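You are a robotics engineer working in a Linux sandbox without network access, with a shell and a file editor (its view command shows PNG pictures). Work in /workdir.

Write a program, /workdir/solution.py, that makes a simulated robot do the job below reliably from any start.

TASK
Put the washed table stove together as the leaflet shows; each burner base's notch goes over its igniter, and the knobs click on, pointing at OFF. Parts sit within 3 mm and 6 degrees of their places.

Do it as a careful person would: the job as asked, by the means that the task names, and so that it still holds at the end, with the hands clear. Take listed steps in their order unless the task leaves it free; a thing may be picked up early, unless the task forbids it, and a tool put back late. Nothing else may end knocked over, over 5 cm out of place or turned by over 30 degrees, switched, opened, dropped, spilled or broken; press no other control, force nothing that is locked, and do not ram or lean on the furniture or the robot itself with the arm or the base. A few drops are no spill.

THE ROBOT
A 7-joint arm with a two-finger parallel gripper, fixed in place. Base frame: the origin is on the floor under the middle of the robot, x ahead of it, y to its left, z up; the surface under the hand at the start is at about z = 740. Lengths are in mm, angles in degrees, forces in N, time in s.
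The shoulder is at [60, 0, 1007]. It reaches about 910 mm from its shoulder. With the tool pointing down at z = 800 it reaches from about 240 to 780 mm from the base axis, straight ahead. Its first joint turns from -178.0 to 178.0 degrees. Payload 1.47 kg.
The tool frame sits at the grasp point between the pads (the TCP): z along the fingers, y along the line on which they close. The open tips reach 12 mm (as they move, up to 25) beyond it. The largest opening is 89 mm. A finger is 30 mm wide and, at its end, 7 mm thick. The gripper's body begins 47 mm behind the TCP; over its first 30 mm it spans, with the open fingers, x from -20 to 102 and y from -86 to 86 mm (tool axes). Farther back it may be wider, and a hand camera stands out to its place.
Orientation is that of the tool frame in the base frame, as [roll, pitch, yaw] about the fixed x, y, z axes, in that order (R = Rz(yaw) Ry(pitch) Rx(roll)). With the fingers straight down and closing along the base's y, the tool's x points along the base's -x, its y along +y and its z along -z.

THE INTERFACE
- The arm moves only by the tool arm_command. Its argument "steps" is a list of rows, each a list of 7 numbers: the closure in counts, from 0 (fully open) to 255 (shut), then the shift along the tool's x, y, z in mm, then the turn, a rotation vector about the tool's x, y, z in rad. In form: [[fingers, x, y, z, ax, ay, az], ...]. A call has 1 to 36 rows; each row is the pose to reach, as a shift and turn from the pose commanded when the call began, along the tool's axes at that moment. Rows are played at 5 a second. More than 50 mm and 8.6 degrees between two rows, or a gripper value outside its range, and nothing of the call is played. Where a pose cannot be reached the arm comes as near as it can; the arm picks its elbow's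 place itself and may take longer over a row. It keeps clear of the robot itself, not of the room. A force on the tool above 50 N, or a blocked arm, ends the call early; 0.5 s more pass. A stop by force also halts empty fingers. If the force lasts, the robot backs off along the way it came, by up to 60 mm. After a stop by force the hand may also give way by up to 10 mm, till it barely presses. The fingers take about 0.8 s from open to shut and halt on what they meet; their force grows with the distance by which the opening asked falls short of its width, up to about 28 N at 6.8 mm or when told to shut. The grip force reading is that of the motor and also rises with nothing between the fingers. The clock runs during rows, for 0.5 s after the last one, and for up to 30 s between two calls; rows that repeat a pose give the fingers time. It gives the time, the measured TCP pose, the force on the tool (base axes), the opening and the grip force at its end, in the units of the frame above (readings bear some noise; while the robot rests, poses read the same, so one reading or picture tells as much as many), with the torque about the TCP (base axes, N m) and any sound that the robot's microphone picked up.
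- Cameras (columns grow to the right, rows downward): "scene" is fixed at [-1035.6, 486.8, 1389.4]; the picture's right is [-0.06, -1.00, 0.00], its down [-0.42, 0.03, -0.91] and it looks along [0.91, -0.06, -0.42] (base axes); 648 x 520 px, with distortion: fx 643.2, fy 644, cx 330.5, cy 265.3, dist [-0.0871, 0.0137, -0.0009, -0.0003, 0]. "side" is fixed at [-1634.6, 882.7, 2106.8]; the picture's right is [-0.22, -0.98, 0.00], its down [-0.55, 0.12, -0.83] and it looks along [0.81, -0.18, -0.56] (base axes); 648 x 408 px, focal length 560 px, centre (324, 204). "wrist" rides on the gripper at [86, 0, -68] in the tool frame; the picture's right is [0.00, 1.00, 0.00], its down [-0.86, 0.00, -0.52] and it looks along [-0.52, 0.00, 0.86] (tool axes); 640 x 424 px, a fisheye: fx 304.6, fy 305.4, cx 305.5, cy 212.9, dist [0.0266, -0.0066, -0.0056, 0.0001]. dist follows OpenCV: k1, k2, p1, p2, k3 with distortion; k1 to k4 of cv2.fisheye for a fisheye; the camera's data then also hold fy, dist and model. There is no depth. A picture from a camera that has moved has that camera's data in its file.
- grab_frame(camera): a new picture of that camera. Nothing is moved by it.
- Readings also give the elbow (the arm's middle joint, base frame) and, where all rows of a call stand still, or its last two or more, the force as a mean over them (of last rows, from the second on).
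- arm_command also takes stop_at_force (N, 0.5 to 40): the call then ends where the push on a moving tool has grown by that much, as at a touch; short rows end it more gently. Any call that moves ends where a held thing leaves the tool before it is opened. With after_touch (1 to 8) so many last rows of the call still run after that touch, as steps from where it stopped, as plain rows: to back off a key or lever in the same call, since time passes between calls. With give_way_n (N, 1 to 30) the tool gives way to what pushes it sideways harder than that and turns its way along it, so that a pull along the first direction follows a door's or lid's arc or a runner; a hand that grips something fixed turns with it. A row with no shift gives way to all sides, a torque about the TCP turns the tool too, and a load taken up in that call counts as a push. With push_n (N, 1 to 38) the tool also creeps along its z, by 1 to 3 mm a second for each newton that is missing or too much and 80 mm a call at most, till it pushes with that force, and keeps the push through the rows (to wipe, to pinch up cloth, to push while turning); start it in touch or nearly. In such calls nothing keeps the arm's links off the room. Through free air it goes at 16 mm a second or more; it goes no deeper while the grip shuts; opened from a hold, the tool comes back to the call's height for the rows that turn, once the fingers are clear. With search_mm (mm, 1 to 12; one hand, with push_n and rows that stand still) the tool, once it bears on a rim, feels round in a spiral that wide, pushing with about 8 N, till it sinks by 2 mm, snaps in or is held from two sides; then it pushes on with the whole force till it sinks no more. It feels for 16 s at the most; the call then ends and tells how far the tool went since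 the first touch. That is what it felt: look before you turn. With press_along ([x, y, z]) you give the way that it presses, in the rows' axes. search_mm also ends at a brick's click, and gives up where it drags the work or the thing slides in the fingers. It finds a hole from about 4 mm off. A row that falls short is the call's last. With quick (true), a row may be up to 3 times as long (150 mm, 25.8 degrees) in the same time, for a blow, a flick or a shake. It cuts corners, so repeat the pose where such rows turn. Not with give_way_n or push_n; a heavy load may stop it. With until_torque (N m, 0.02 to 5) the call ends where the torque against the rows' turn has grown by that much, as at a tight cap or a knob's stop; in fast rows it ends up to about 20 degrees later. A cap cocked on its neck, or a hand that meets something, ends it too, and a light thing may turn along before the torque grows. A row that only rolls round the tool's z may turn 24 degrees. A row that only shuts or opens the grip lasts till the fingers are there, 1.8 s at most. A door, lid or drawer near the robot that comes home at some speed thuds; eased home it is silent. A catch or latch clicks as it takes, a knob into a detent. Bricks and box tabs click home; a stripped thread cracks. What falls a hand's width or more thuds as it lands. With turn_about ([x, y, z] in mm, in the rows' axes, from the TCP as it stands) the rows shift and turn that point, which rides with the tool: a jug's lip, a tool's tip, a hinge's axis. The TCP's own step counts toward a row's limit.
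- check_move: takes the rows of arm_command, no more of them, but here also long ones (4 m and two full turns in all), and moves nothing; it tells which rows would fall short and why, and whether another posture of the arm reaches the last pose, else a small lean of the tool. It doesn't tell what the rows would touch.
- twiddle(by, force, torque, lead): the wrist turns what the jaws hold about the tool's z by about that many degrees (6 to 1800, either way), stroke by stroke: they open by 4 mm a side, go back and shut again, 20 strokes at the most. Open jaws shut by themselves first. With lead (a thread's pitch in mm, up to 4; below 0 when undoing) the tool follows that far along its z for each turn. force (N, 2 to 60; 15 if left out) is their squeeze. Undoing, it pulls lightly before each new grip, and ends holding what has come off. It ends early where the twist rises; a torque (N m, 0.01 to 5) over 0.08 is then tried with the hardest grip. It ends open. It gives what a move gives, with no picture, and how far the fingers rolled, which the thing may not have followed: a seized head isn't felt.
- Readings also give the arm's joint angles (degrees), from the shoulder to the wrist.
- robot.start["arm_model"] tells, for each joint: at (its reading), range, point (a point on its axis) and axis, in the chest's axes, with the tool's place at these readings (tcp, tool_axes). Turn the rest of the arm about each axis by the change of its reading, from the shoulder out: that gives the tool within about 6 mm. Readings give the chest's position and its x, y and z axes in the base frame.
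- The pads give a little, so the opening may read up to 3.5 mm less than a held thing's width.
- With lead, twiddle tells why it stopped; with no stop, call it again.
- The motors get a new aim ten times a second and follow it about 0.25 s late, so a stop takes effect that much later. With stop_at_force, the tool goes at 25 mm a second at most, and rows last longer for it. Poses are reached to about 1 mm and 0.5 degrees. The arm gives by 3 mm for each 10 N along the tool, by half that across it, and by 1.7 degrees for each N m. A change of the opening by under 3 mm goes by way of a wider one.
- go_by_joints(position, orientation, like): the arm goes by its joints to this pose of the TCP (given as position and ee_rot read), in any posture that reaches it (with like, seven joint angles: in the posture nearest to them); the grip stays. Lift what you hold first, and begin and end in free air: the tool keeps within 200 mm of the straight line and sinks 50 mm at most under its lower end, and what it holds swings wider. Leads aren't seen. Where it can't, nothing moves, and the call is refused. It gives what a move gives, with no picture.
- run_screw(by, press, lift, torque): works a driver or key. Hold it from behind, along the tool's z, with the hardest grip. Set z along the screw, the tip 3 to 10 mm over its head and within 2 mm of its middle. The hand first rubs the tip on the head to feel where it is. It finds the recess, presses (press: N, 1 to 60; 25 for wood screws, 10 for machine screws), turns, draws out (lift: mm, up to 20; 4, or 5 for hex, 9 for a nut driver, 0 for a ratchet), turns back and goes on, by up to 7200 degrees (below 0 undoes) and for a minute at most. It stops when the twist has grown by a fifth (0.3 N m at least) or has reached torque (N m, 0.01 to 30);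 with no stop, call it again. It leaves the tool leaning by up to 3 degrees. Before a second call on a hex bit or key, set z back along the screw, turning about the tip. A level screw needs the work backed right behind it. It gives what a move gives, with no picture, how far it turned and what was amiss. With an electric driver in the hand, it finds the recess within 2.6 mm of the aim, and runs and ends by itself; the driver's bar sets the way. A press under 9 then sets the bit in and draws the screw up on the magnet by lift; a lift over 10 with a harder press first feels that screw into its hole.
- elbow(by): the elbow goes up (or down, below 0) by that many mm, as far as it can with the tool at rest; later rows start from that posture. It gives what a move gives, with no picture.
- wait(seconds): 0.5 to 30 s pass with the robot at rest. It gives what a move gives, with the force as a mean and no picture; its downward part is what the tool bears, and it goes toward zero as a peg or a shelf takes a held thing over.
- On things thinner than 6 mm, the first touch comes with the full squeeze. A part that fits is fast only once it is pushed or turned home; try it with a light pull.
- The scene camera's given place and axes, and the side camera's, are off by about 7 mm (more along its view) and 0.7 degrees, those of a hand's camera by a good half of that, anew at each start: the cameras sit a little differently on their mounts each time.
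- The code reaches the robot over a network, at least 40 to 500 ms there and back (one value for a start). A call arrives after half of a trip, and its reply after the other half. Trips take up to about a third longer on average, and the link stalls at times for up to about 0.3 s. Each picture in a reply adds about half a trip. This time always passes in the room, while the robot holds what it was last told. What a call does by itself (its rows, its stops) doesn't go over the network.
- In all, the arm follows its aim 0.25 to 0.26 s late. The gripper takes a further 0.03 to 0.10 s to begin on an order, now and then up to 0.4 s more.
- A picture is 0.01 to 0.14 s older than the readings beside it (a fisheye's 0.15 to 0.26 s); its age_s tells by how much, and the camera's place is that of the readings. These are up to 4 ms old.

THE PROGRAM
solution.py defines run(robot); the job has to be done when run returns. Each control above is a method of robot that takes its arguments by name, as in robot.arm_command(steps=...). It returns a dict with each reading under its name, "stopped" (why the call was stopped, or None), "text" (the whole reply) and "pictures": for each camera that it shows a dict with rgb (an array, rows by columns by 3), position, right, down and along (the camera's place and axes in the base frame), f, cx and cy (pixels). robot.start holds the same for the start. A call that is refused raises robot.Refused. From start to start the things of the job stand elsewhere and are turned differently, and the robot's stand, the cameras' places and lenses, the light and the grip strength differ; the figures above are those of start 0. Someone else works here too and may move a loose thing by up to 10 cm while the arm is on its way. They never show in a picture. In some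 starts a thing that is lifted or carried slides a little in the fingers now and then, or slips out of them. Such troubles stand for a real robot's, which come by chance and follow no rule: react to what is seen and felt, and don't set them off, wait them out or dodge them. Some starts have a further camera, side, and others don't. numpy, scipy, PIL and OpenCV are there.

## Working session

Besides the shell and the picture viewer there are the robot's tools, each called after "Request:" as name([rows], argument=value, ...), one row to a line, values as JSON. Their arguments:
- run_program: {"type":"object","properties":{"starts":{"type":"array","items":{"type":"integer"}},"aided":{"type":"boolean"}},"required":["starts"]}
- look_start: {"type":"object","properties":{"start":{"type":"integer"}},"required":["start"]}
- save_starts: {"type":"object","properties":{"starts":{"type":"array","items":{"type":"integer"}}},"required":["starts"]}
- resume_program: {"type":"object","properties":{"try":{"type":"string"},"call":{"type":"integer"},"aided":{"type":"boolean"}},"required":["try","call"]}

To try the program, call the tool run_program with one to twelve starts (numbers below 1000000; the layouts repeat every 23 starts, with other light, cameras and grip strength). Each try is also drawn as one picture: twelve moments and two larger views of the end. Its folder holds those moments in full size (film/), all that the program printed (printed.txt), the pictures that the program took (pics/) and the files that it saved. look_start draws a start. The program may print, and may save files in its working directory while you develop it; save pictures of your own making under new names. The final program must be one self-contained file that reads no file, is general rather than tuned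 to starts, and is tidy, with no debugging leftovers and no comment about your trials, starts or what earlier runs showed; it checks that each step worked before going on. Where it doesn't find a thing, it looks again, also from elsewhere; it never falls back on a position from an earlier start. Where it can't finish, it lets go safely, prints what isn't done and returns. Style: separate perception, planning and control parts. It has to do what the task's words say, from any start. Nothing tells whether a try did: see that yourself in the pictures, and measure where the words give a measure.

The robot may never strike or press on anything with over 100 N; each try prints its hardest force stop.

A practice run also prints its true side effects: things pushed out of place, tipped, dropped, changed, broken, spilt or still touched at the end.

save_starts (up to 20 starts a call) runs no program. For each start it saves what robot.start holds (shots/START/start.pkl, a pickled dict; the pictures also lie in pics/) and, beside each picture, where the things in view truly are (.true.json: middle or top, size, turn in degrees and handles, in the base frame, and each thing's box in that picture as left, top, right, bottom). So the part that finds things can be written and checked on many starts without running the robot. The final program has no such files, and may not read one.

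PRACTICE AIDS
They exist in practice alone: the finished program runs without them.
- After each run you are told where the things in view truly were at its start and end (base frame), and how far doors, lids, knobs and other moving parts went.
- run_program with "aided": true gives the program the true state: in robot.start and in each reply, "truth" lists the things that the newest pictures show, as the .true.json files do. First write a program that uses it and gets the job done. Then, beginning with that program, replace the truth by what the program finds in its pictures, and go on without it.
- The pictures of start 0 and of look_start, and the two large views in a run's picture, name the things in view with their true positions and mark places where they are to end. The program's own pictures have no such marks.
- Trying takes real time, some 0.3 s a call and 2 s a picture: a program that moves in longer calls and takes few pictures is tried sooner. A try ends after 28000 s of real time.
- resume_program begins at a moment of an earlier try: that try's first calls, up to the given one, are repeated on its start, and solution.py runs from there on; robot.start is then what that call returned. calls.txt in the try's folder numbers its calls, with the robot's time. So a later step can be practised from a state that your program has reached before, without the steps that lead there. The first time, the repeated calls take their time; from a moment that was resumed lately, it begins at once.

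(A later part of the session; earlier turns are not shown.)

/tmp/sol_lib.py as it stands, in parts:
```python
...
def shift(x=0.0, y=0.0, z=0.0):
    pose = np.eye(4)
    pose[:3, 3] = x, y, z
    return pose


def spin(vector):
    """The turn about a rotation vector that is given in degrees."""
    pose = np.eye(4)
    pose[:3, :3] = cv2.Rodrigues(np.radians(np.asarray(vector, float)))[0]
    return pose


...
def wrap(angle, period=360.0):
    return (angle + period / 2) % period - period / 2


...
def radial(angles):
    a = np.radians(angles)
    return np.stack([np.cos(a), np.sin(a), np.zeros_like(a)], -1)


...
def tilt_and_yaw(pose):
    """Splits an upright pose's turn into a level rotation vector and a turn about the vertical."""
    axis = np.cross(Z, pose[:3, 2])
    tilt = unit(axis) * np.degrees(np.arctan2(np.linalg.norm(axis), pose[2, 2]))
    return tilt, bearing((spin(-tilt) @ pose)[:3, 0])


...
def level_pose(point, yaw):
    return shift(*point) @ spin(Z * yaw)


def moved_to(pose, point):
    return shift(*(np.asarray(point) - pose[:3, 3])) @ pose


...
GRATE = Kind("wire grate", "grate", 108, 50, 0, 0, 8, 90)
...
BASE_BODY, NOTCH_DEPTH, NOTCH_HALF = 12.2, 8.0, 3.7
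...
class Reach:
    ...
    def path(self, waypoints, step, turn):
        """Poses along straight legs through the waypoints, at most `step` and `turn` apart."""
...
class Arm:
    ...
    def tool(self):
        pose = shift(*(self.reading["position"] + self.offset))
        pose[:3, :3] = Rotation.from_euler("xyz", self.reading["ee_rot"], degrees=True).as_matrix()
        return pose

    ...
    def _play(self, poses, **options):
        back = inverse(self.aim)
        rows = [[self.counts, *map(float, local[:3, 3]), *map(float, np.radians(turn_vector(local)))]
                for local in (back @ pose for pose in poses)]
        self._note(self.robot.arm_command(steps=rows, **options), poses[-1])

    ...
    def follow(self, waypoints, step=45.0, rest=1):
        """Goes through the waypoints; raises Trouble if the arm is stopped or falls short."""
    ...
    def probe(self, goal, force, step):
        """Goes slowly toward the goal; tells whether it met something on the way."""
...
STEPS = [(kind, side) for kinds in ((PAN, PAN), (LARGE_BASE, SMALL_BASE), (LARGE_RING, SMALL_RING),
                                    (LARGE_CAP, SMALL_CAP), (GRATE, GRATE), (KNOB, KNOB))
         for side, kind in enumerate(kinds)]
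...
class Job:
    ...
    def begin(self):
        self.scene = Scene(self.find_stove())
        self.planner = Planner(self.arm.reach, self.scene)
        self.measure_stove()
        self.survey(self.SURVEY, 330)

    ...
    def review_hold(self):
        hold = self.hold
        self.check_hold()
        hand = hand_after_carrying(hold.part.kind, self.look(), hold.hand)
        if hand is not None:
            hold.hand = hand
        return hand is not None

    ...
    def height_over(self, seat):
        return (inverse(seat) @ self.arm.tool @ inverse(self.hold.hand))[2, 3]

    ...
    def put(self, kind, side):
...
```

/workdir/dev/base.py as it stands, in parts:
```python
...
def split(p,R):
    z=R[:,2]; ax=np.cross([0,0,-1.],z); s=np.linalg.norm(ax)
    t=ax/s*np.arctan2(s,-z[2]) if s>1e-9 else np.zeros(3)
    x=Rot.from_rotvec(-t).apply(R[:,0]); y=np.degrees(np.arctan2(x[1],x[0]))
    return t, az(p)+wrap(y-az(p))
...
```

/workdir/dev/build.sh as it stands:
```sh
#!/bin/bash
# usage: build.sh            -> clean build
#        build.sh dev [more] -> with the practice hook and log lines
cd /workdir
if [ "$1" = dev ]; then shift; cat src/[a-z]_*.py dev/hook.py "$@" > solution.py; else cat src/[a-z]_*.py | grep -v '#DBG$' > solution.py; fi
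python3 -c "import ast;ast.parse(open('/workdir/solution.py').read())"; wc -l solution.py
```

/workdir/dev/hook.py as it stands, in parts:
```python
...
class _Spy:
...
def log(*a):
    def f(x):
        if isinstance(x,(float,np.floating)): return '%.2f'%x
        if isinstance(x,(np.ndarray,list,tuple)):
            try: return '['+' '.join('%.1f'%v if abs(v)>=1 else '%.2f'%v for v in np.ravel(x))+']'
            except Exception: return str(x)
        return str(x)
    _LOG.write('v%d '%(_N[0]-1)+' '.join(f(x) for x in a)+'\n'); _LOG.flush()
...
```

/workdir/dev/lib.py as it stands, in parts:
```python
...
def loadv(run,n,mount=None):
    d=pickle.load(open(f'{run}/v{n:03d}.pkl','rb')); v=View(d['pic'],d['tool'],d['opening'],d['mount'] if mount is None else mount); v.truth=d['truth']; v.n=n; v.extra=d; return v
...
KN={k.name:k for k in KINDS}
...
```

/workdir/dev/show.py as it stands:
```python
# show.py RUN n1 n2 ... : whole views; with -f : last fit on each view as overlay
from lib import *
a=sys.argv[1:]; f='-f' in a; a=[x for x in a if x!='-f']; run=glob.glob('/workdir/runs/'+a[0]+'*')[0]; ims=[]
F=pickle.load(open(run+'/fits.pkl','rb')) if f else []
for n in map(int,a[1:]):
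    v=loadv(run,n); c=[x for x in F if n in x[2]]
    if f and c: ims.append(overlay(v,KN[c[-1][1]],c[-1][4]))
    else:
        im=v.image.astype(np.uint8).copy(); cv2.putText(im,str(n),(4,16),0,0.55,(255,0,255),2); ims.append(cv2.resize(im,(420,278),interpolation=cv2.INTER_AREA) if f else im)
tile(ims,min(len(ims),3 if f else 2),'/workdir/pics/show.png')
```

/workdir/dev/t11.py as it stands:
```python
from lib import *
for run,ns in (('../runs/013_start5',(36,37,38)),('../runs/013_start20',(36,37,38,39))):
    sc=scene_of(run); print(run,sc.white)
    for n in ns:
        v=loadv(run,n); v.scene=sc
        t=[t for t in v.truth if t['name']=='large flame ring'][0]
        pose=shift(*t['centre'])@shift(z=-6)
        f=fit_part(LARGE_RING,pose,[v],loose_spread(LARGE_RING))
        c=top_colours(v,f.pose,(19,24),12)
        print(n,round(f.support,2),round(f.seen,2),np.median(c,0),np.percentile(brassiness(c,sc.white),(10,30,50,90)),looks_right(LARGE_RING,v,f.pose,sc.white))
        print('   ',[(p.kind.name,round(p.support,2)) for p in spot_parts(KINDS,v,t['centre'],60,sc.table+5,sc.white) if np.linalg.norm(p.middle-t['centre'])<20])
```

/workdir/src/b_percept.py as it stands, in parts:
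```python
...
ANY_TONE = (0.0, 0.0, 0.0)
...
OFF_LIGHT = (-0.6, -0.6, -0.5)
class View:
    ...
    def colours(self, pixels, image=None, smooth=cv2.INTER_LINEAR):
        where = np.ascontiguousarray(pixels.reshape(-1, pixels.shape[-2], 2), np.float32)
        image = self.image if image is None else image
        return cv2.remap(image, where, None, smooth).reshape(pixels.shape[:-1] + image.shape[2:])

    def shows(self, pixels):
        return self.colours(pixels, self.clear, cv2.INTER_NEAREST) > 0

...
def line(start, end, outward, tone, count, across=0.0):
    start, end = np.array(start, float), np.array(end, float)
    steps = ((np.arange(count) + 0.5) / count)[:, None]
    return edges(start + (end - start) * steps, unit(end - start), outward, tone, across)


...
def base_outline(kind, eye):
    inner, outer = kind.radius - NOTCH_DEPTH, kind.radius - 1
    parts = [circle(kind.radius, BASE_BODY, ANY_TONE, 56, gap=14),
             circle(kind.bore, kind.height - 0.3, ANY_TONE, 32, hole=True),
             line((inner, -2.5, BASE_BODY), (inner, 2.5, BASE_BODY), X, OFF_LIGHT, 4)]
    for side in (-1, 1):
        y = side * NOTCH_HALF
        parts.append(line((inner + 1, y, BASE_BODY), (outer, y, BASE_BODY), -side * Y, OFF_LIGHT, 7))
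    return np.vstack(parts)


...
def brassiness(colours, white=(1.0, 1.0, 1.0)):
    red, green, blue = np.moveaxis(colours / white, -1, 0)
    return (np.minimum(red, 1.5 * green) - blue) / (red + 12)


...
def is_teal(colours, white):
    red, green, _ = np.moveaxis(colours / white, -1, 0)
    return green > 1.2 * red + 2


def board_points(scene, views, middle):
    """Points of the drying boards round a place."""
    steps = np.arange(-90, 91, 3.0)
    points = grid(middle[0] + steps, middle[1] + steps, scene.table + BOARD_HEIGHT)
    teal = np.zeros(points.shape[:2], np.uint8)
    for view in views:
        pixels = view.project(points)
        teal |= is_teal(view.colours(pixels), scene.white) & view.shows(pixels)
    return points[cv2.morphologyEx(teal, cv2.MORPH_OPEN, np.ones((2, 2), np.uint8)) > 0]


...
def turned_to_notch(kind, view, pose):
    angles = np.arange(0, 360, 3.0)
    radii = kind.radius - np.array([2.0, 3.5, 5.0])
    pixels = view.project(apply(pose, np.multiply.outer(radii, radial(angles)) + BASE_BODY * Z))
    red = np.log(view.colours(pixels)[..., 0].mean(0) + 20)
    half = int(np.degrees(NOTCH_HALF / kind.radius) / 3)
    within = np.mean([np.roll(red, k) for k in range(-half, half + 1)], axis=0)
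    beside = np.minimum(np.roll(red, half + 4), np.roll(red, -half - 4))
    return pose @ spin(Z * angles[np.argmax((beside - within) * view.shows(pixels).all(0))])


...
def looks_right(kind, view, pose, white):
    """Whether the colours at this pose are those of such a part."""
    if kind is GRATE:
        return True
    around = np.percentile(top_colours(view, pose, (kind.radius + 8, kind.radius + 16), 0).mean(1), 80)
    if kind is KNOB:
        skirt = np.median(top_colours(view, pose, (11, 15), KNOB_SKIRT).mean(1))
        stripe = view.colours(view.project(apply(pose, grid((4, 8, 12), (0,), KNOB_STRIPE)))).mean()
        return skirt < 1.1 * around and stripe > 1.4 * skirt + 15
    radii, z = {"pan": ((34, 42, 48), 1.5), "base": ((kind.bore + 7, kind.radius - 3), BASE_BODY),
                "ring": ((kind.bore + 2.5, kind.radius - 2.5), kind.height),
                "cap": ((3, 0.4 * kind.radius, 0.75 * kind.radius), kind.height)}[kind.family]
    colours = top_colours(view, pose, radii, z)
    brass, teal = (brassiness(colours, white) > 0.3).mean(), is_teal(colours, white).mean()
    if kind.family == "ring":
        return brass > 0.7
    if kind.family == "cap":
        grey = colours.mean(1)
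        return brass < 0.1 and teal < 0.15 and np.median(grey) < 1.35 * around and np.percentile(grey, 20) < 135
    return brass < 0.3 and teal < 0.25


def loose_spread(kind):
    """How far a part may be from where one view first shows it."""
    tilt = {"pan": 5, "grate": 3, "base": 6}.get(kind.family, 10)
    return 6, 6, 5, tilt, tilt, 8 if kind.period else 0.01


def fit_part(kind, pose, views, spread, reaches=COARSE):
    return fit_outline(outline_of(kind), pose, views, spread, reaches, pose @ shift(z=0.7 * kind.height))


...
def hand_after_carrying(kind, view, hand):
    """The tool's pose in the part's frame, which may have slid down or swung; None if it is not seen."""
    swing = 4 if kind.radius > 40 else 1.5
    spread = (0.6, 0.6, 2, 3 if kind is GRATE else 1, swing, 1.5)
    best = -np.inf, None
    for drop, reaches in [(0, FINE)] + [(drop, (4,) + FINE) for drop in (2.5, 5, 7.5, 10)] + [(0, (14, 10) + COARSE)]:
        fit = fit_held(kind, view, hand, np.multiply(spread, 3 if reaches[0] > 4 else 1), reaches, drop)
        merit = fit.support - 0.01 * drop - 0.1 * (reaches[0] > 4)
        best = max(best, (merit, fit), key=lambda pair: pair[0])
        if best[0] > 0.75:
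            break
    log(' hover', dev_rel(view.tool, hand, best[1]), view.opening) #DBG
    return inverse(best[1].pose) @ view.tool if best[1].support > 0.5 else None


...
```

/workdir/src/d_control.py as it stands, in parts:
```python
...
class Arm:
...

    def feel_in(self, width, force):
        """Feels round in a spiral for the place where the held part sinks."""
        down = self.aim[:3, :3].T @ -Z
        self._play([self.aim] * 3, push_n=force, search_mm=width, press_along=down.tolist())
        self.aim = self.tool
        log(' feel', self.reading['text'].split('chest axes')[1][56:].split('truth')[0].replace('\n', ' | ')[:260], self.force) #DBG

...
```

Request:
resume_program(try="013_start0", call=110, aided=true)

```text
start 0: the program ran to its end; ended at 430 s after 71 calls; force stops 0; side effects: hob foot large is still touched; picture: runs/014_start0/film.png
truly, at the start (base frame, mm): table stove middle [297.0, 466.0, 783.0], turned -45.0 degrees; drip pan middle [-122.0, 671.0, 755.0], turned -167.0 degrees; large burner base middle [22.0, 627.0, 756.0], turned -156.0 degrees; large flame ring middle [136.0, 667.0, 754.0], turned -44.0 degrees; large burner cap middle [195.0, 727.0, 755.0], turned -44.0 degrees; wire grate middle [60.0, 792.0, 773.0], turned -44.0 degrees; drip pan middle [494.0, 127.0, 755.0], turned 51.0 degrees; small burner base middle [447.0, 244.0, 756.0], turned -22.0 degrees; small flame ring middle [656.0, 383.0, 746.0], turned -93.0 degrees; small burner cap middle [528.0, 283.0, 755.0], turned -135.0 degrees; wire grate middle [632.0, 223.0, 773.0], turned -47.0 degrees; gas knob middle [78.0, 446.0, 752.0], turned -161.0 degrees; gas knob middle [388.0, 189.0, 760.0], turned -77.0 degrees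; small burner board middle [545.0, 204.0, 744.0], turned -47.0 degrees
truly, at the end (base frame, mm): table stove middle [297.0, 466.0, 783.0], turned -45.0 degrees; drip pan middle [241.0, 550.0, 813.0], turned 164.0 degrees; large burner base middle [241.0, 548.0, 819.0], turned -43.0 degrees; large flame ring middle [152.0, 673.0, 754.0], turned -44.0 degrees; large burner cap middle [195.0, 727.0, 755.0], turned -44.0 degrees; wire grate middle [60.0, 792.0, 773.0], turned -44.0 degrees; drip pan middle [379.0, 410.0, 813.0], turned 81.0 degrees; small burner base middle [379.0, 410.0, 820.0], turned -42.0 degrees; small flame ring middle [656.0, 383.0, 746.0], turned -93.0 degrees; small burner cap middle [528.0, 283.0, 755.0], turned -135.0 degrees; wire grate middle [632.0, 223.0, 773.0], turned -47.0 degrees; gas knob middle [78.0, 446.0, 752.0], turned -161.0 degrees; gas knob middle [388.0, 189.0, 760.0], turned -77.0 degrees; large burner board middle [39.0, 706.0, 744.0], turned -44.0 degrees; table stove leaflet middle [536.0, 663.0, 873.0], turned -39.0 degrees
first 10N [-0.4  0.3  4.6] [-0.7  0.2  0.7] 0.0 stopped in row 8: the force on
d1.0 a  0 z1 4.7 [ 0.8 -0.2  4.7] [-0.4 -1.5  2. ] 0.0 stopped in row 8: the force on
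d1.0 a180 z1 4.7 [-0.5 -0.5  4.7] [ 0.3 -0.6  0.6] 0.0 stopped in row 8: the force on
d1.0 a 90 z1 4.8 [-0.4  1.5  4.8] [-0.5  0.6  0.3] 0.0 stopped in row 7: the force on
d1.0 a270 z1 4.7 [ 0.5 -1.   4.7] [-0.2 -0.3  1. ] 0.0 stopped in row 7: the force on
d1.5 a  0 z1 4.7 [1.1 0.2 4.7] [ 0.6 -1.1  1.4] 0.0 stopped in row 7: the force on
d1.5 a180 z1 4.6 [-1.1 -0.1  4.6] [-0.7  0.4 -0.8] 0.0 stopped in row 7: the force on
d1.5 a 90 z1 4.7 [-0.2  1.5  4.7] [-0.4  0.3  0.7] 0.0 stopped in row 9: the force on
d1.5 a270 z1 4.7 [-0.8 -1.6  4.7] [-0.5 -0.2  0.3] 0.0 stopped in row 8: the force on
d2.0 a  0 z1 4.7 [2.5 0.8 4.7] [-0.1 -1.   1.1] 0.0 stopped in row 8: the force on
d2.0 a180 z1 4.7 [-2.1  0.5  4.7] [-0.1 -0.3  0.1] 0.0 stopped in row 7: the force on
d2.0 a 90 z1 4.6 [0.5 2.3 4.6] [ 1.2 -0.7 -0.1] 0.0 stopped in row 8: the force on
d2.0 a270 z1 4.8 [-0.2 -2.   4.8] [ 0.1 -0.5  0.5] 0.0 stopped in row 7: the force on
d2.5 a  0 z1 4.5 [2.3 0.5 4.5] [-1.2 -0.4  0.6] 0.0 stopped in row 7: the force on
d2.5 a180 z1 4.8 [-2.1  0.6  4.6] [-0.4 -0.7  1.2] 0.0 stopped in row 7: the force on
d2.5 a 90 z1 4.6 [0.6 0.8 4.6] [-0.9  0.3  0.7] 0.0 stopped in row 6: the force on
d2.5 a270 z1 4.6 [-1.3 -2.1  4.7] [-0.2 -0.1  0.6] 0.0 stopped in row 7: the force on
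d3.0 a  0 z1 4.6 [3.9 0.2 4.6] [-0.1  0.4  0.7] 0.0 stopped in row 8: the force on
d3.0 a180 z1 4.7 [-2.4 -0.2  4.8] [ 0.5  0.  -0.1] 0.0 stopped in row 9: the force on
d3.0 a 90 z1 4.6 [-0.2  3.6  4.6] [ 0.3 -0.3  0.2] 0.0 stopped in row 8: the force on
d3.0 a270 z1 4.6 [-0.4 -1.8  4.6] [-0.7  0.8  0.7] 0.0 stopped in row 8: the force on
back [ 0.1 -1.   4.7] [ 0.1 -1.8  0.2] 0.0 stopped in row 11: the force o
side 0 [-0.3  0.2  4.8] [-0.5 -1.4  3.1] 0.0 stopped in row 2: the force on
side 180 [-0.3  1.3  4.8] [-0.9 -1.3  2.5] 0.0 stopped in row 11: the force o
side 90 [-0.1  2.   4.7] [ 0.4 -1.   1.8] 0.0 stopped in row 3: the force on
side 270 [0.5 0.5 4.8] [ 0.9 -0.2  0.4] 0.0 stopped in row 12: the force o
```

```bash
cd /workdir; ls runs/014_start0 runs/014_start0/film | head -40; sed -n 1,6p runs/014_start0/calls.txt; head -2 runs/014_start0/texts.txt | cut -c1-500; sed -n 96,110p runs/013_start0/calls.txt
```

```text
runs/014_start0:
calls.txt
film
film.png
log.txt
printed.txt
solution.py
texts.txt

runs/014_start0/film:
00_0s.png
01_21s.png
02_62s.png
03_103s.png
04_124s.png
05_151s.png
06_184s.png
07_222s.png
08_261s.png
09_324s.png
10_383s.png
11_430s.png
1 3.7 s go_by_joints
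2 4.2 s grab_frame
3 7.6 s arm_command
4 7.8 s grab_frame
5 12.4 s arm_command
6 12.8 s grab_frame
v-1 rows 9 {'stop_at_force': 10} | time_s: 280.0 | position: [239.4, 549.5, 852.2] | ee_rot: [179.4, 0.1, 65.6] | wrist_force: [-0.7, 0.2, 0.7] | torque: [0.0, 0.07, 0.0] | grip_width: 0.0 | grasp_force: 20.1 | joint angles: [47.8, 30.7, 28.8, 98.7, -18.1, 55.2, 18.1] | stopped in row 8: the force on the tool changed by as much as was asked; the commanded pose now lies on the row's line, as far along as the tool got
v-1 rows 3 {} | time_s: 281.6 | position: [241.0, 549.5, 856.1] | ee_rot: [179.4, 0.0, 65.5] | wrist_force: [-0.8, 0.1, 0.2] | torque: [0.02, -0.04, -0.03] | grip_width: 0.0 | grasp_force: 20.2 | joint angles: [47.7, 30.4, 28.8, 98.5, -17.9, 55.7, 17.9]
96 255.6 s arm_command
97 256.0 s grab_frame
98 260.8 s arm_command
99 261.4 s grab_frame
100 269.2 s arm_command
101 269.7 s grab_frame
102 271.6 s arm_command
103 274.3 s arm_command
104 276.3 s arm_command
105 276.7 s grab_frame
106 278.4 s arm_command
107 281.9 s arm_command
108 282.3 s grab_frame
109 283.8 s arm_command
110 285.8 s arm_command
```

View /workdir/runs/014_start0/film.png

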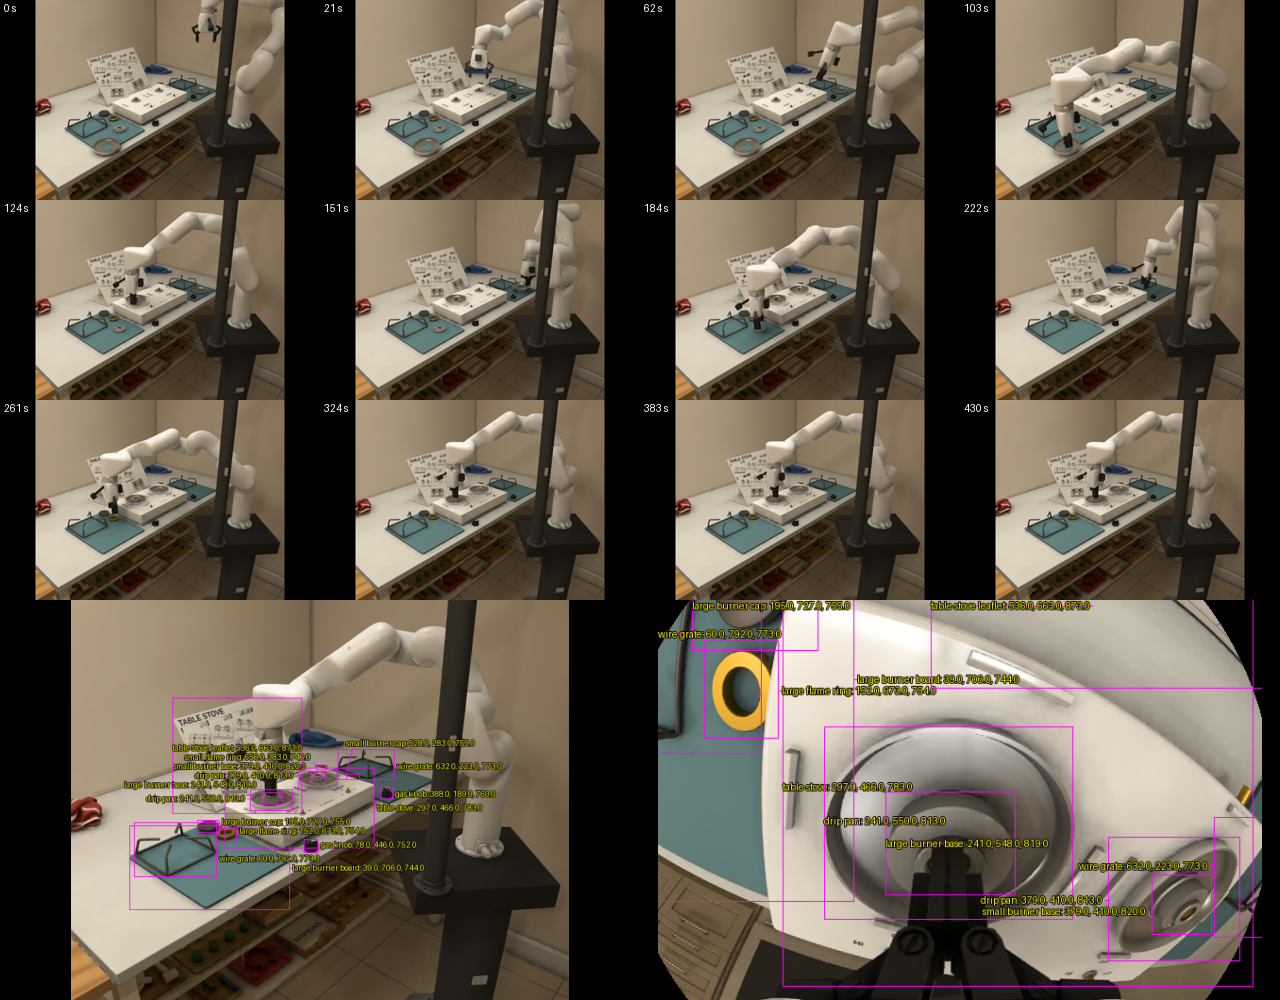

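```bash
cd /workdir; python3 - <<'EOF'
import re
p='src/b_percept.py'; s=open(p).read()
s=s.replace('''def board_points(scene''','''def is_glare(colours):
    return colours[..., 0] > 225


def is_brass(colours, white):
    """Where brass glares its red is clipped, and only green against blue still tells."""
    _, green, blue = np.moveaxis(colours / white, -1, 0)
    return (brassiness(colours, white) > 0.3) | (is_glare(colours) & (blue < 0.87 * green))


def board_points(scene''')
s=s.replace('''    brass, teal = (brassiness(colours, white) > 0.3).mean(), is_teal(colours, white).mean()
    if kind.family == "ring":
        return brass > 0.7
    if kind.family == "cap":
        grey = colours.mean(1)
        return brass < 0.1 and teal < 0.15 and np.median(grey) < 1.35 * around and np.percentile(grey, 20) < 135
    return brass < 0.3 and teal < 0.25
''','''    brass, teal, glare = is_brass(colours, white), is_teal(colours, white), is_glare(colours)
    if kind.family == "ring":
        return brass.mean() > 0.2 and (brass | glare).mean() > 0.7
    if kind.family == "cap":
        grey = colours.mean(1)
        dark = np.median(grey) < 1.35 * around and np.percentile(grey, 20) < 135
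        return dark and brass.mean() < 0.1 and teal.mean() < 0.15 and glare.mean() < 0.25
    return brass.mean() < 0.3 and teal.mean() < 0.25
''')
open(p,'w').write(s)
EOF
cd dev; python3 t11.py; cd ..
cat > dev/x_ins.py <<'EOF'

_olower=Job.lower_onto
def _xl(self,seat):
    arm,kind=self.arm,self.hold.part.kind
    if kind.family not in ('ring','cap'): return _olower(self,seat)
    goal=seat@self.hold.hand
    def at(x,y,z): return shift(x,y,z)@goal
    def rep(tag): log(tag, arm.tool[:3,3]-goal[:3,3], arm.force, arm.opening)
    for d in (0.8,1.5,2.2,3.0):
        for a in (0,180,90,270):
            x,y,_=radial(a)*d
            arm.follow([at(0,0,9),at(x,y,9)],step=5,rest=1)
            arm.probe(at(x,y,-3),4,1.3); z1=self.height_over(seat); z2=z3=z1
            if z1>1.5:
                arm.probe(at(x,y,-4),9,1.0); z2=z3=self.height_over(seat)
            if z2>1.5:
                arm._play([arm.aim]*10,push_n=9,press_along=(arm.aim[:3,:3].T@-Z).tolist()); arm.aim=arm.tool; z3=self.height_over(seat)
            rep('d%.1f a%3d z %.1f %.1f %.1f'%(d,a,z1,z2,z3))
            if z3<1.5: arm.follow([at(0,0,0.7)],step=1,rest=1)
    home=_olower(self,seat)
    for a in (0,180,90,270):
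        x,y,_=radial(a)*5
        arm.follow([at(0,0,0.9)],step=1,rest=1)
        arm.probe(at(x,y,0.9),3,0.4); rep('side %d'%a)
    arm.follow([at(0,0,0.5)],step=1,rest=1)
    return home
Job.lower_onto=_xl
def run(robot):
    job=Job(robot); job.begin(); job.ATTEMPTS=2
    for kind,side in STEPS[2:8]: job.put(kind,side)
EOF
dev/build.sh dev dev/x_ins.py
```

```text
../runs/013_start5 [1.   0.92 0.82]
36 1.0 1.0 [246.12 245.98 157.1 ] [0.09 0.15 0.21 0.41] True
    [('large flame ring', np.float64(1.0))]
37 0.8 1.0 [248.72 249.83 189.35] [0.02 0.04 0.07 0.18] True
    [('large flame ring', np.float64(0.78))]
38 0.96 1.0 [192.72 144.26  44.98] [0.66 0.67 0.67 0.68] True
    [('large flame ring', np.float64(0.92))]
../runs/013_start20 [1.   0.9  0.82]
36 1.0 1.0 [254.45 226.26 110.3 ] [0.2  0.26 0.45 0.64] True
    [('large flame ring', np.float64(1.0))]
37 0.83 1.0 [255.   254.72 178.41] [0.07 0.09 0.14 0.26] True
    [('large flame ring', np.float64(0.86))]
38 0.94 1.0 [198.85 143.92  46.58] [0.66 0.66 0.67 0.68] True
    [('large flame ring', np.float64(0.89))]
39 0.91 1.0 [255.   223.08 100.43] [0.37 0.42 0.5  0.62] True
    [('large flame ring', np.float64(0.87))]
1784 solution.py
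```

Request:
run_program(starts=[0], aided=true)

```text
start 0: the program ran to its end; ended at 1087 s after 487 calls; force stops 0; side effects: none; picture: runs/015_start0/film.png
truly, at the start (base frame, mm): table stove middle [297.0, 466.0, 783.0], turned -45.0 degrees; drip pan middle [-122.0, 671.0, 755.0], turned -167.0 degrees; large burner base middle [22.0, 627.0, 756.0], turned -156.0 degrees; large flame ring middle [136.0, 667.0, 754.0], turned -44.0 degrees; large burner cap middle [195.0, 727.0, 755.0], turned -44.0 degrees; wire grate middle [60.0, 792.0, 773.0], turned -44.0 degrees; drip pan middle [494.0, 127.0, 755.0], turned 51.0 degrees; small burner base middle [447.0, 244.0, 756.0], turned -22.0 degrees; small flame ring middle [656.0, 383.0, 746.0], turned -93.0 degrees; small burner cap middle [528.0, 283.0, 755.0], turned -135.0 degrees; wire grate middle [632.0, 223.0, 773.0], turned -47.0 degrees; gas knob middle [78.0, 446.0, 752.0], turned -161.0 degrees; gas knob middle [388.0, 189.0, 760.0], turned -77.0 degrees; small burner board middle [545.0, 204.0, 744.0], turned -47.0 degrees
truly, at the end (base frame, mm): table stove middle [297.0, 466.0, 783.0], turned -45.0 degrees; drip pan middle [-122.0, 671.0, 755.0], turned -167.0 degrees; large burner base middle [241.0, 548.0, 820.0], turned -45.0 degrees; large flame ring middle [242.0, 549.0, 829.0], turned -88.0 degrees; large burner cap middle [242.0, 549.0, 836.0], turned -59.0 degrees; wire grate middle [60.0, 792.0, 773.0], turned -44.0 degrees; drip pan middle [494.0, 127.0, 755.0], turned 51.0 degrees; small burner base middle [379.0, 409.0, 820.0], turned -46.0 degrees; small flame ring middle [380.0, 409.0, 829.0], turned -110.0 degrees; small burner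 cap middle [380.0, 410.0, 836.0], turned -59.0 degrees; wire grate middle [632.0, 223.0, 773.0], turned -47.0 degrees; gas knob middle [78.0, 446.0, 752.0], turned -161.0 degrees; gas knob middle [388.0, 189.0, 760.0], turned -77.0 degrees; small burner board middle [545.0, 204.0, 744.0], turned -47.0 degrees; table stove leaflet middle [536.0, 663.0, 873.0], turned -39.0 degrees
The left large flame ring is not seated; trying again.
```

```bash
cd /workdir; grep -vE "first|second|shut|closed|elbow" runs/015_start0/log.txt | cut -c1-150
```

```text
v6 stove [308.6 479.1 805.8] 45.08 0.92
v11 parts 12 []
v11 == large burner base 0 80.20
v15  hover rel(-0.26 0.00 0.11 | -0.0 -0.0 -0.0 s0.84 v0.81) 56.80
v15  down [-0.83 0.34 -0.10] [0.50 -0.50 0.10] {}
v17  check True [-0.67 0.36 -0.50] 0.56 0.26 0.95 err(-1.0 -0.4 -1.2 y0 t0.6/0)
v17 == small burner base 1 124.40
v21  hover rel(-0.24 0.03 0.30 | 0.4 0.0 -2.2 s0.74 v0.81) 44.90
v21  down [0.10 1.1 12.9] [-0.90 -0.20 0.60] {}
v21  feel opped in row 3: it sank and bears again, or is held from two sides; the commanded pose is now the measured one [-1.9 -0.21 4.3]
v21  felt [-0.08 0.81 -0.88] {}
v23  check True [-0.38 0.10 -0.23] 0.76 -2.18 0.81 err(-1.6 -0.0 -0.9 y1 t0.8/0)
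v23 == large flame ring 0 166.10
v27  hover rel(0.22 -0.07 -0.02 | -0.1 0.4 0.0 s0.89 v0.85) 53.70
v27 d0.8 a  0 z -0.2 -0.2 -0.2 [0.88 0.67 -0.20] [0.10 0.10 0.90] 53.70
v27 d0.8 a180 z 4.7 2.5 -1.3 [0.18 1.4 -1.3] [-1.4 -5.2 7.0] 53.70
v27 d0.8 a 90 z -1.1 -1.1 -1.1 [-0.62 0.97 -1.1] [-1.6 -0.90 4.0] 53.70
v27 d0.8 a270 z -1.4 -1.4 -1.4 [-0.02 0.37 -1.4] [0.30 1.1 3.2] 53.70
v27 d1.5 a  0 z 3.7 1.1 1.1 [0.98 0.67 1.1] [-1.0 0.30 6.6] 53.70
v27 d1.5 a180 z -1.2 -1.2 -1.2 [-2.0 -0.63 -1.2] [1.5 -1.1 -0.40] 53.20
v27 d1.5 a 90 z 2.9 1.1 1.1 [0.88 2.2 1.1] [-1.0 -2.6 7.0] 53.20
v27 d1.5 a270 z 2.7 -1.6 -1.6 [-0.12 -0.53 -1.6] [-1.0 -1.7 3.6] 52.70
v27 d2.2 a  0 z 2.4 1.9 1.2 [2.8 2.2 1.2] [-0.29 -1.3 7.2] 52.50
v27 d2.2 a180 z -1.2 -1.2 -1.2 [-2.0 -0.63 -1.2] [3.4 -0.20 0.90] 52.50
v27 d2.2 a 90 z 1.6 1.3 1.3 [0.38 2.4 1.3] [0.40 -0.90 6.4] 52.50
v27 d2.2 a270 z 2.6 -1.2 -1.2 [-0.72 -1.0 -1.2] [0.30 -0.10 5.1] 52.20
v27 d3.0 a  0 z 1.8 0.9 0.9 [3.3 1.3 0.90] [0.00 -0.70 7.7] 52.20
v27 d3.0 a180 z 2.1 1.8 1.3 [-3.2 2.1 1.3] [-0.71 -1.1 7.1] 52.20
v27 d3.0 a 90 z 0.9 0.9 0.9 [-0.12 4.2 0.90] [-0.10 1.3 0.40] 52.20
v27 d3.0 a270 z 1.9 1.4 1.4 [0.38 -2.8 1.4] [0.00 -2.0 6.9] 52.20
v27  down [-0.17 0.10 -1.2] [-0.20 -0.50 -0.10] {}
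v27 side 0 [4.7 -0.33 1.1] [0.10 -0.60 0.00] 52.20
v27 side 180 [-4.3 0.37 1.2] [-1.0 0.10 0.20] 52.20
v27 side 90 [-0.32 5.2 0.80] [0.40 -0.10 -0.80] 52.20
v27 side 270 [-0.02 -1.7 1.2] [-0.20 0.30 -0.60] 52.20
v29  check False [0.99 0.19 3.0] 7.10 0.00 0.93 err(-1.0 -0.2 -0.2 y0 t7.1/7)
v30  check False [0.94 0.14 3.1] 7.20 -0.00 0.93 err(-0.9 -0.3 -0.1 y-0 t7.2/7)
v30 == large flame ring 0 364.00
v34  hover rel(0.12 0.02 -0.12 | -0.5 -0.1 -0.0 s0.85 v0.84) 53.40
v34 d0.8 a  0 z 4.7 3.2 -0.5 [0.62 0.63 -0.52] [-0.73 -2.5 7.3] 53.40
v34 d0.8 a180 z -0.0 -0.0 -0.0 [-0.48 -0.17 -0.02] [1.5 0.00 0.40] 53.40
v34 d0.8 a 90 z 3.8 2.0 2.0 [-0.18 2.0 2.0] [0.63 -0.22 8.4] 53.40
v34 d0.8 a270 z 0.1 0.1 0.1 [-0.58 -1.4 0.08] [0.50 0.30 0.60] 53.40
v34 d1.5 a  0 z 3.8 3.3 3.0 [1.8 1.4 3.0] [-0.75 -2.8 7.9] 53.40
v34 d1.5 a180 z 0.3 0.3 0.3 [-1.3 -0.67 0.28] [0.00 -0.10 0.90] 53.40
v34 d1.5 a 90 z 3.9 1.5 1.5 [0.32 2.4 1.5] [-0.70 -1.7 7.5] 53.30
v34 d1.5 a270 z 0.7 0.7 0.7 [-0.68 -1.2 0.68] [-0.40 0.90 0.60] 52.00
v34 d2.2 a  0 z 2.7 0.9 0.9 [0.92 0.73 0.88] [0.10 0.00 -0.20] 52.00
v34 d2.2 a180 z 0.3 0.3 0.3 [-2.1 -0.27 0.28] [-0.40 -0.20 1.3] 52.00
v34 d2.2 a 90 z 1.2 1.2 1.2 [-0.08 2.5 1.2] [0.30 -0.80 0.50] 52.00
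v34 d2.2 a270 z 3.8 1.8 1.5 [0.12 -1.6 1.5] [-0.50 -1.9 7.6] 52.00
v34 d3.0 a  0 z 2.1 1.7 1.7 [3.9 1.7 1.7] [-0.89 -2.4 7.5] 52.00
v34 d3.0 a180 z 2.5 2.5 1.4 [-2.7 2.1 1.4] [-0.81 -2.2 7.5] 52.10
v34 d3.0 a 90 z 1.6 1.4 1.4 [0.42 4.1 1.4] [0.20 0.00 7.9] 52.10
v34 d3.0 a270 z 2.0 1.2 1.2 [0.02 -2.4 1.2] [0.40 -2.8 8.2] 52.10
v34  down [-1.0 1.2 0.48] [-0.10 0.90 0.40] {}
v34 side 0 [2.5 -0.47 1.1] [-1.2 -0.30 0.30] 52.10
v34 side 180 [-2.3 0.53 0.68] [-0.10 -0.40 0.80] 52.10
v34 side 90 [-0.08 1.8 0.88] [0.50 -0.80 0.60] 52.10
v34 side 270 [-0.88 -1.6 0.48] [0.00 0.90 0.00] 52.10
v36  check True [1.3 -0.58 -0.15] 0.44 -0.00 0.95 err(-1.5 -0.2 -0.3 y-0 t0.4/0)
v36 == small flame ring 1 550.10
v40  hover rel(-0.04 0.13 0.27 | 0.2 -1.3 0.0 s0.88 v0.84) 40.80
v40 d0.8 a  0 z 0.2 0.2 0.2 [0.82 0.54 0.19] [-0.80 0.80 -0.70] 40.80
v40 d0.8 a180 z 4.4 -0.1 -0.1 [-0.48 -0.46 -0.11] [0.30 0.20 0.30] 40.80
v40 d0.8 a 90 z 5.3 4.1 3.9 [1.6 2.6 3.9] [-0.70 -1.3 7.8] 40.80
v40 d0.8 a270 z 1.3 1.3 1.3 [-0.28 -0.76 1.3] [0.10 0.10 0.50] 40.80
v40 d1.5 a  0 z 4.2 4.2 4.1 [2.2 1.0 4.1] [-2.6 -0.46 8.0] 40.80
v40 d1.5 a180 z 1.2 1.2 1.2 [-0.58 -0.66 1.2] [1.6 0.60 -0.60] 40.80
v40 d1.5 a 90 z 5.0 0.0 0.0 [-0.08 1.6 -0.01] [-1.4 -1.5 6.4] 40.80
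v40 d1.5 a270 z 4.8 4.7 4.4 [0.92 -1.3 4.4] [-0.49 -1.8 7.7] 40.80
v40 d2.2 a  0 z 0.2 0.2 0.2 [1.3 0.14 0.19] [-2.3 0.90 0.20] 40.80
v40 d2.2 a180 z 4.9 4.8 4.1 [-0.78 1.1 4.1] [-1.1 -1.1 7.7] 40.80
v40 d2.2 a 90 z -0.2 -0.2 -0.2 [0.22 1.7 -0.21] [-0.10 0.10 -0.60] 40.50
v40 d2.2 a270 z 4.9 4.7 4.7 [1.2 -1.5 4.7] [-1.0 -2.0 7.9] 40.50
v40 d3.0 a  0 z 4.7 4.6 4.4 [3.2 0.54 4.4] [-1.1 -1.9 8.0] 40.50
v40 d3.0 a180 z 1.3 1.3 1.3 [-1.3 -0.26 1.3] [1.4 0.90 -1.1] 40.50
v40 d3.0 a 90 z 4.2 4.2 4.1 [0.62 3.9 4.1] [-1.6 -1.2 7.7] 40.50
v40 d3.0 a270 z 0.3 0.3 0.3 [-0.08 -1.7 0.29] [0.00 0.80 -0.70] 40.50
v40  down [-0.14 0.77 -0.21] [-0.10 -0.50 0.70] {}
v40 side 0 [1.4 0.14 1.1] [-1.3 0.50 -1.8] 40.50
v40 side 180 [-1.4 0.34 0.09] [0.60 -0.50 -0.90] 40.50
v40 side 90 [-0.18 1.9 1.4] [0.00 -0.10 -0.30] 40.50
v40 side 270 [-0.28 -1.2 1.5] [0.20 1.4 -0.50] 40.50
v42  check True [0.41 0.35 0.19] 2.71 0.00 0.92 err(-1.2 0.3 0.0 y-0 t2.7/0)
v42 == large burner cap 0 730.20
v46  hover rel(-0.07 -0.02 0.10 | -0.1 -0.7 -0.0 s0.93 v0.75) 57.70
v46 d0.8 a  0 z -0.2 -0.2 -0.2 [1.1 -0.10 -0.16] [-0.10 1.3 0.80] 57.70
v46 d0.8 a180 z -0.3 -0.3 -0.3 [-0.32 0.70 -0.26] [1.1 0.30 -0.30] 57.70
v46 d0.8 a 90 z -0.2 -0.2 -0.2 [0.28 1.2 -0.16] [-0.30 0.00 1.4] 57.70
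v46 d0.8 a270 z -0.1 -0.1 -0.1 [0.48 -0.40 -0.06] [0.90 -0.10 -0.30] 57.70
v46 d1.5 a  0 z -0.1 -0.1 -0.1 [1.2 -0.20 -0.06] [-0.70 -0.20 0.00] 57.70
v46 d1.5 a180 z 6.0 0.0 0.0 [-1.2 0.90 0.04] [-1.8 -2.8 6.8] 57.70
v46 d1.5 a 90 z 4.3 0.1 0.1 [0.18 1.3 0.14] [-0.50 -1.0 0.30] 57.70
v46 d1.5 a270 z -0.1 -0.1 -0.1 [-0.32 -1.4 -0.06] [1.2 -0.40 0.40] 57.70
v46 d2.2 a  0 z -0.2 -0.2 -0.2 [1.3 0.10 -0.16] [-0.60 0.40 0.40] 57.70
v46 d2.2 a180 z 5.8 5.2 -0.2 [-0.92 0.80 -0.16] [-0.51 -2.0 6.3] 57.70
v46 d2.2 a 90 z 0.0 0.0 0.0 [-0.42 1.4 0.04] [-0.60 -0.10 0.60] 57.70
v46 d2.2 a270 z 5.7 -0.4 -0.4 [-0.22 -0.70 -0.36] [-1.9 -0.40 6.9] 57.70
v46 d3.0 a  0 z 5.8 5.6 5.6 [2.8 -0.70 5.6] [-1.0 -2.0 7.7] 57.70
v46 d3.0 a180 z -0.2 -0.2 -0.2 [-3.1 -0.20 -0.16] [1.6 -1.0 1.0] 57.70
v46 d3.0 a 90 z 5.6 5.5 5.0 [0.28 3.2 5.0] [-1.2 -2.1 7.5] 57.70
v46 d3.0 a270 z 0.2 0.2 0.2 [-0.22 -2.2 0.24] [-1.0 1.7 -0.40] 57.70
v46  down [-0.26 0.40 -0.16] [0.00 1.1 0.40] {}
v46 side 0 [1.4 0.40 0.94] [-0.80 0.20 -0.20] 57.70
v46 side 180 [-3.4 0.20 0.54] [1.0 -0.10 0.40] 57.70
v46 side 90 [-0.02 2.2 0.84] [0.50 -0.90 -0.60] 57.70
v46 side 270 [-0.72 -2.7 0.74] [-1.1 0.70 -1.3] 57.70
v48  check True [1.5 -0.89 -0.31] 2.14 0.00 0.85 err(-1.0 -0.0 -0.5 y0 t2.1/0)
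v48 == small burner cap 1 909.60
v52  hover rel(0.12 -0.15 0.09 | 0.2 0.5 0.0 s0.98 v0.71) 46.10
v52 d0.8 a  0 z 0.0 0.0 0.0 [0.48 0.14 0.00] [-0.90 -0.70 0.20] 46.10
v52 d0.8 a180 z -0.2 -0.2 -0.2 [-1.1 0.34 -0.20] [-0.20 -0.30 -0.30] 46.10
v52 d0.8 a 90 z 0.1 0.1 0.1 [0.28 1.2 0.10] [-0.20 -0.40 0.30] 46.10
v52 d0.8 a270 z -0.2 -0.2 -0.2 [-0.12 -0.66 -0.20] [-0.60 -0.30 0.30] 46.10
v52 d1.5 a  0 z 0.1 0.1 0.1 [1.7 0.14 0.10] [-0.40 -0.20 0.10] 46.10
v52 d1.5 a180 z -0.2 -0.2 -0.2 [-1.3 0.74 -0.20] [0.40 -0.20 0.30] 46.10
v52 d1.5 a 90 z -0.1 -0.1 -0.1 [-0.02 1.6 -0.10] [-0.20 -0.30 1.0] 46.10
v52 d1.5 a270 z 0.1 0.1 0.1 [0.08 -0.46 0.10] [0.50 0.80 0.30] 46.10
v52 d2.2 a  0 z 0.0 0.0 0.0 [2.2 -0.46 0.00] [0.60 0.60 0.80] 46.10
v52 d2.2 a180 z 6.1 5.8 5.7 [-1.6 1.7 5.7] [-1.7 -1.4 7.6] 46.10
v52 d2.2 a 90 z 0.1 0.1 0.1 [-0.12 1.7 0.10] [0.10 0.20 0.40] 46.10
v52 d2.2 a270 z 5.8 5.8 -0.2 [0.78 -2.0 -0.20] [-0.95 -1.6 6.0] 46.10
v52 d3.0 a  0 z 0.1 0.1 0.1 [2.3 0.24 0.10] [-1.3 -0.60 0.30] 46.10
v52 d3.0 a180 z 5.8 5.8 5.7 [-1.9 0.94 5.7] [-0.95 -1.8 7.7] 46.10
v52 d3.0 a 90 z 0.0 0.0 0.0 [0.18 2.1 0.00] [0.20 -1.6 -0.30] 46.10
v52 d3.0 a270 z 5.7 5.8 5.7 [0.08 -2.3 5.7] [-1.9 -1.5 7.4] 46.10
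v52  down [1.0 -0.75 -0.09] [-0.60 0.60 0.30] {}
v52 side 0 [2.3 -0.16 1.0] [-1.5 -0.10 -0.60] 46.10
v52 side 180 [-2.1 0.44 1.2] [1.1 -0.80 -1.4] 46.10
v52 side 90 [-0.42 2.0 0.00] [-0.10 -0.10 -0.30] 46.10
v52 side 270 [0.38 -3.6 1.4] [0.20 2.6 0.20] 46.10
v54  check True [0.46 -0.67 -0.23] 0.23 0.00 0.88 err(-1.3 -0.3 -0.4 y0 t0.2/0)
```

```bash
cd /workdir/dev; python3 show.py 013_start20 -f 25 26 27 28 32 33; cp ../pics/show.png ../pics/show5.png; python3 show.py 015_start0 -f 19 20 21
```

```text
(no output)
```

View /workdir/pics/show5.png

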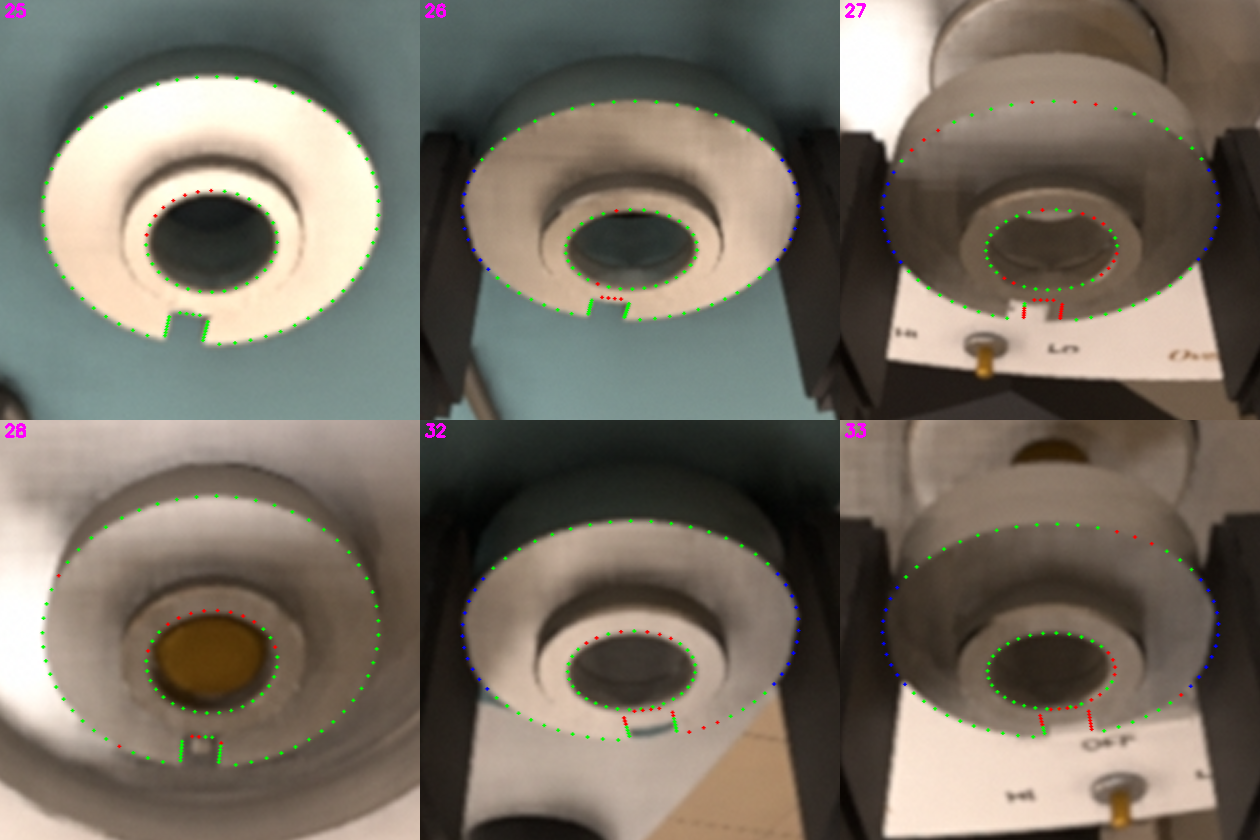

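```bash
cd /workdir; python3 - <<'EOF'
p='src/b_percept.py'; s=open(p).read()
s=s.replace("line((inner, -2.5, BASE_BODY), (inner, 2.5, BASE_BODY), X, OFF_LIGHT, 4)]","line((inner, -2.5, BASE_BODY), (inner, 2.5, BASE_BODY), X, ANY_TONE, 4)]")
s=s.replace("(outer, y, BASE_BODY), -side * Y, OFF_LIGHT, 7))","(outer, y, BASE_BODY), -side * Y, ANY_TONE, 7))")
s=s.replace('''    beside = np.minimum(np.roll(red, half + 4), np.roll(red, -half - 4))
    return pose @ spin(Z * angles[np.argmax((beside - within) * view.shows(pixels).all(0))])''','''    beside = np.array([np.roll(red, half + 4), np.roll(red, -half - 4)])
    contrast = np.maximum(beside.min(0) - within, 0.6 * (within - beside.max(0)))
    return pose @ spin(Z * angles[np.argmax(contrast * view.shows(pixels).all(0))])''')
s=s.replace('''    spread = (0.6, 0.6, 2, 3 if kind is GRATE else 1, swing, 1.5)
''','''    spread = (0.6, 0.6, 2, 3 if kind is GRATE else 1, swing, 0.2 if kind.family == "base" else 1.5)
''')
open(p,'w').write(s)
p='src/d_control.py'; s=open(p).read()
s=s.replace('''    def feel_in(self, width, force):
        """Feels round in a spiral for the place where the held part sinks."""
        down = self.aim[:3, :3].T @ -Z
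        self._play([self.aim] * 3, push_n=force, search_mm=width, press_along=down.tolist())
        self.aim = self.tool
''','''    def _push_down(self, poses, force, **options):
        self._play(poses, push_n=force, press_along=(self.aim[:3, :3].T @ -Z).tolist(), **options)
        self.aim = moved_to(self.aim, (*self.aim[:2, 3], self.tool[2, 3]))

    def wiggle_in(self, radius, force):
        """Pushes down lightly while going round in circles that widen and close again."""
        shares = np.linspace(0, 1, self.MOST_ROWS)
        offsets = radial(1440 * shares) * radius * np.sin(np.pi * shares)[:, None] ** 0.5
        self._push_down([shift(*offset) @ self.aim for offset in offsets], force)

    def feel_in(self, width, force):
        """Feels round in a spiral for the place where the held part sinks."""
        self._push_down([self.aim] * 3, force, search_mm=width)
        self.aim = self.tool
''')
s=s.replace("np.sin(np.pi * shares)[:, None] ** 0.5","np.sqrt(4 * shares * (1 - shares))[:, None]")
open(p,'w').write(s)
EOF
cat > dev/t12.py <<'EOF'
from lib import *
# refit all recorded base fits with the present code and compare yaw with truth where the base was at rest
import re
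for run in sorted(glob.glob('../runs/01[235]_*')):
    if not os.path.exists(run+'/log.txt'): continue
    cur=None; sc=None
    for l in open(run+'/log.txt'):
        a=l.split(); n=int(a[0][1:])
        if a[1]=='==': cur=KN[' '.join(a[2:-2])]
        if cur and cur.family=='base' and a[1] in('first','second','check'):
            v=loadv(run,n); t=[t for t in v.truth if t['name']==cur.name][0]
            pose=level_pose(np.array(t['centre'])-(0,0,8.5),0)
            pose=fit_part(cur,pose,[v],loose_spread(cur)[:5]+(0.01,)).pose
            p1=turned_to_notch(cur,v,pose); f=fit_part(cur,p1,[v],loose_spread(cur))
            print(run[8:],n,a[1],cur.name[:5],'%.1f %.1f s%.2f'%(wrap(tilt_and_yaw(p1)[1]-t['yaw']+90),wrap(tilt_and_yaw(f.pose)[1]-t['yaw']+90),f.support))
EOF
cd dev; python3 t12.py; cd ..
cat > dev/x_ins.py <<'EOF'

_olower=Job.lower_onto
def _xl(self,seat):
    arm,kind=self.arm,self.hold.part.kind
    goal=seat@self.hold.hand
    def at(x,y,z): return shift(x,y,z)@goal
    def rep(tag): log(tag, arm.tool[:3,3]-goal[:3,3], arm.force, arm.opening)
    up=kind.lead_in+4
    for d in (0.8,1.5,2.2):
        for a in (0,180,90,270):
            x,y,_=radial(a)*d
            arm.follow([at(0,0,up),at(x,y,up)],step=5,rest=1)
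            arm.probe(at(x,y,-3),3,1.0); z1=self.height_over(seat); z2=z1
            if z1>1.2:
                arm.wiggle_in(1.5,3); z2=self.height_over(seat)
            rep('d%.1f a%3d z %.1f %.1f'%(d,a,z1,z2))
            if z2<1.5: arm.follow([at(0,0,0.3)],step=1,rest=1)
    arm.follow([at(0,0,up+11)],step=5,rest=2); self.review_hold()
    return _olower(self,seat)
Job.lower_onto=_xl
def run(robot):
    job=Job(robot); job.begin(); job.ATTEMPTS=2
    for kind,side in STEPS[2:8]: job.put(kind,side)
EOF
dev/build.sh dev dev/x_ins.py
```

```text
012_start0 28 first large -0.0 0.1 s1.00
012_start0 29 second large -0.0 0.1 s0.92
012_start0 35 check large 3.0 -0.6 s0.89
012_start0 36 first small 1.0 -0.1 s1.00
012_start0 37 second small 1.0 -0.0 s0.95
012_start0 43 check small 1.0 0.3 s0.92
1787 solution.pyTraceback (most recent call last):
  File "/workdir/dev/t12.py", line 8, in <module>
    a=l.split(); n=int(a[0][1:])
                   ~~~^^^^^^^^^^
ValueError: invalid literal for int() with base 10: 'ile'
```

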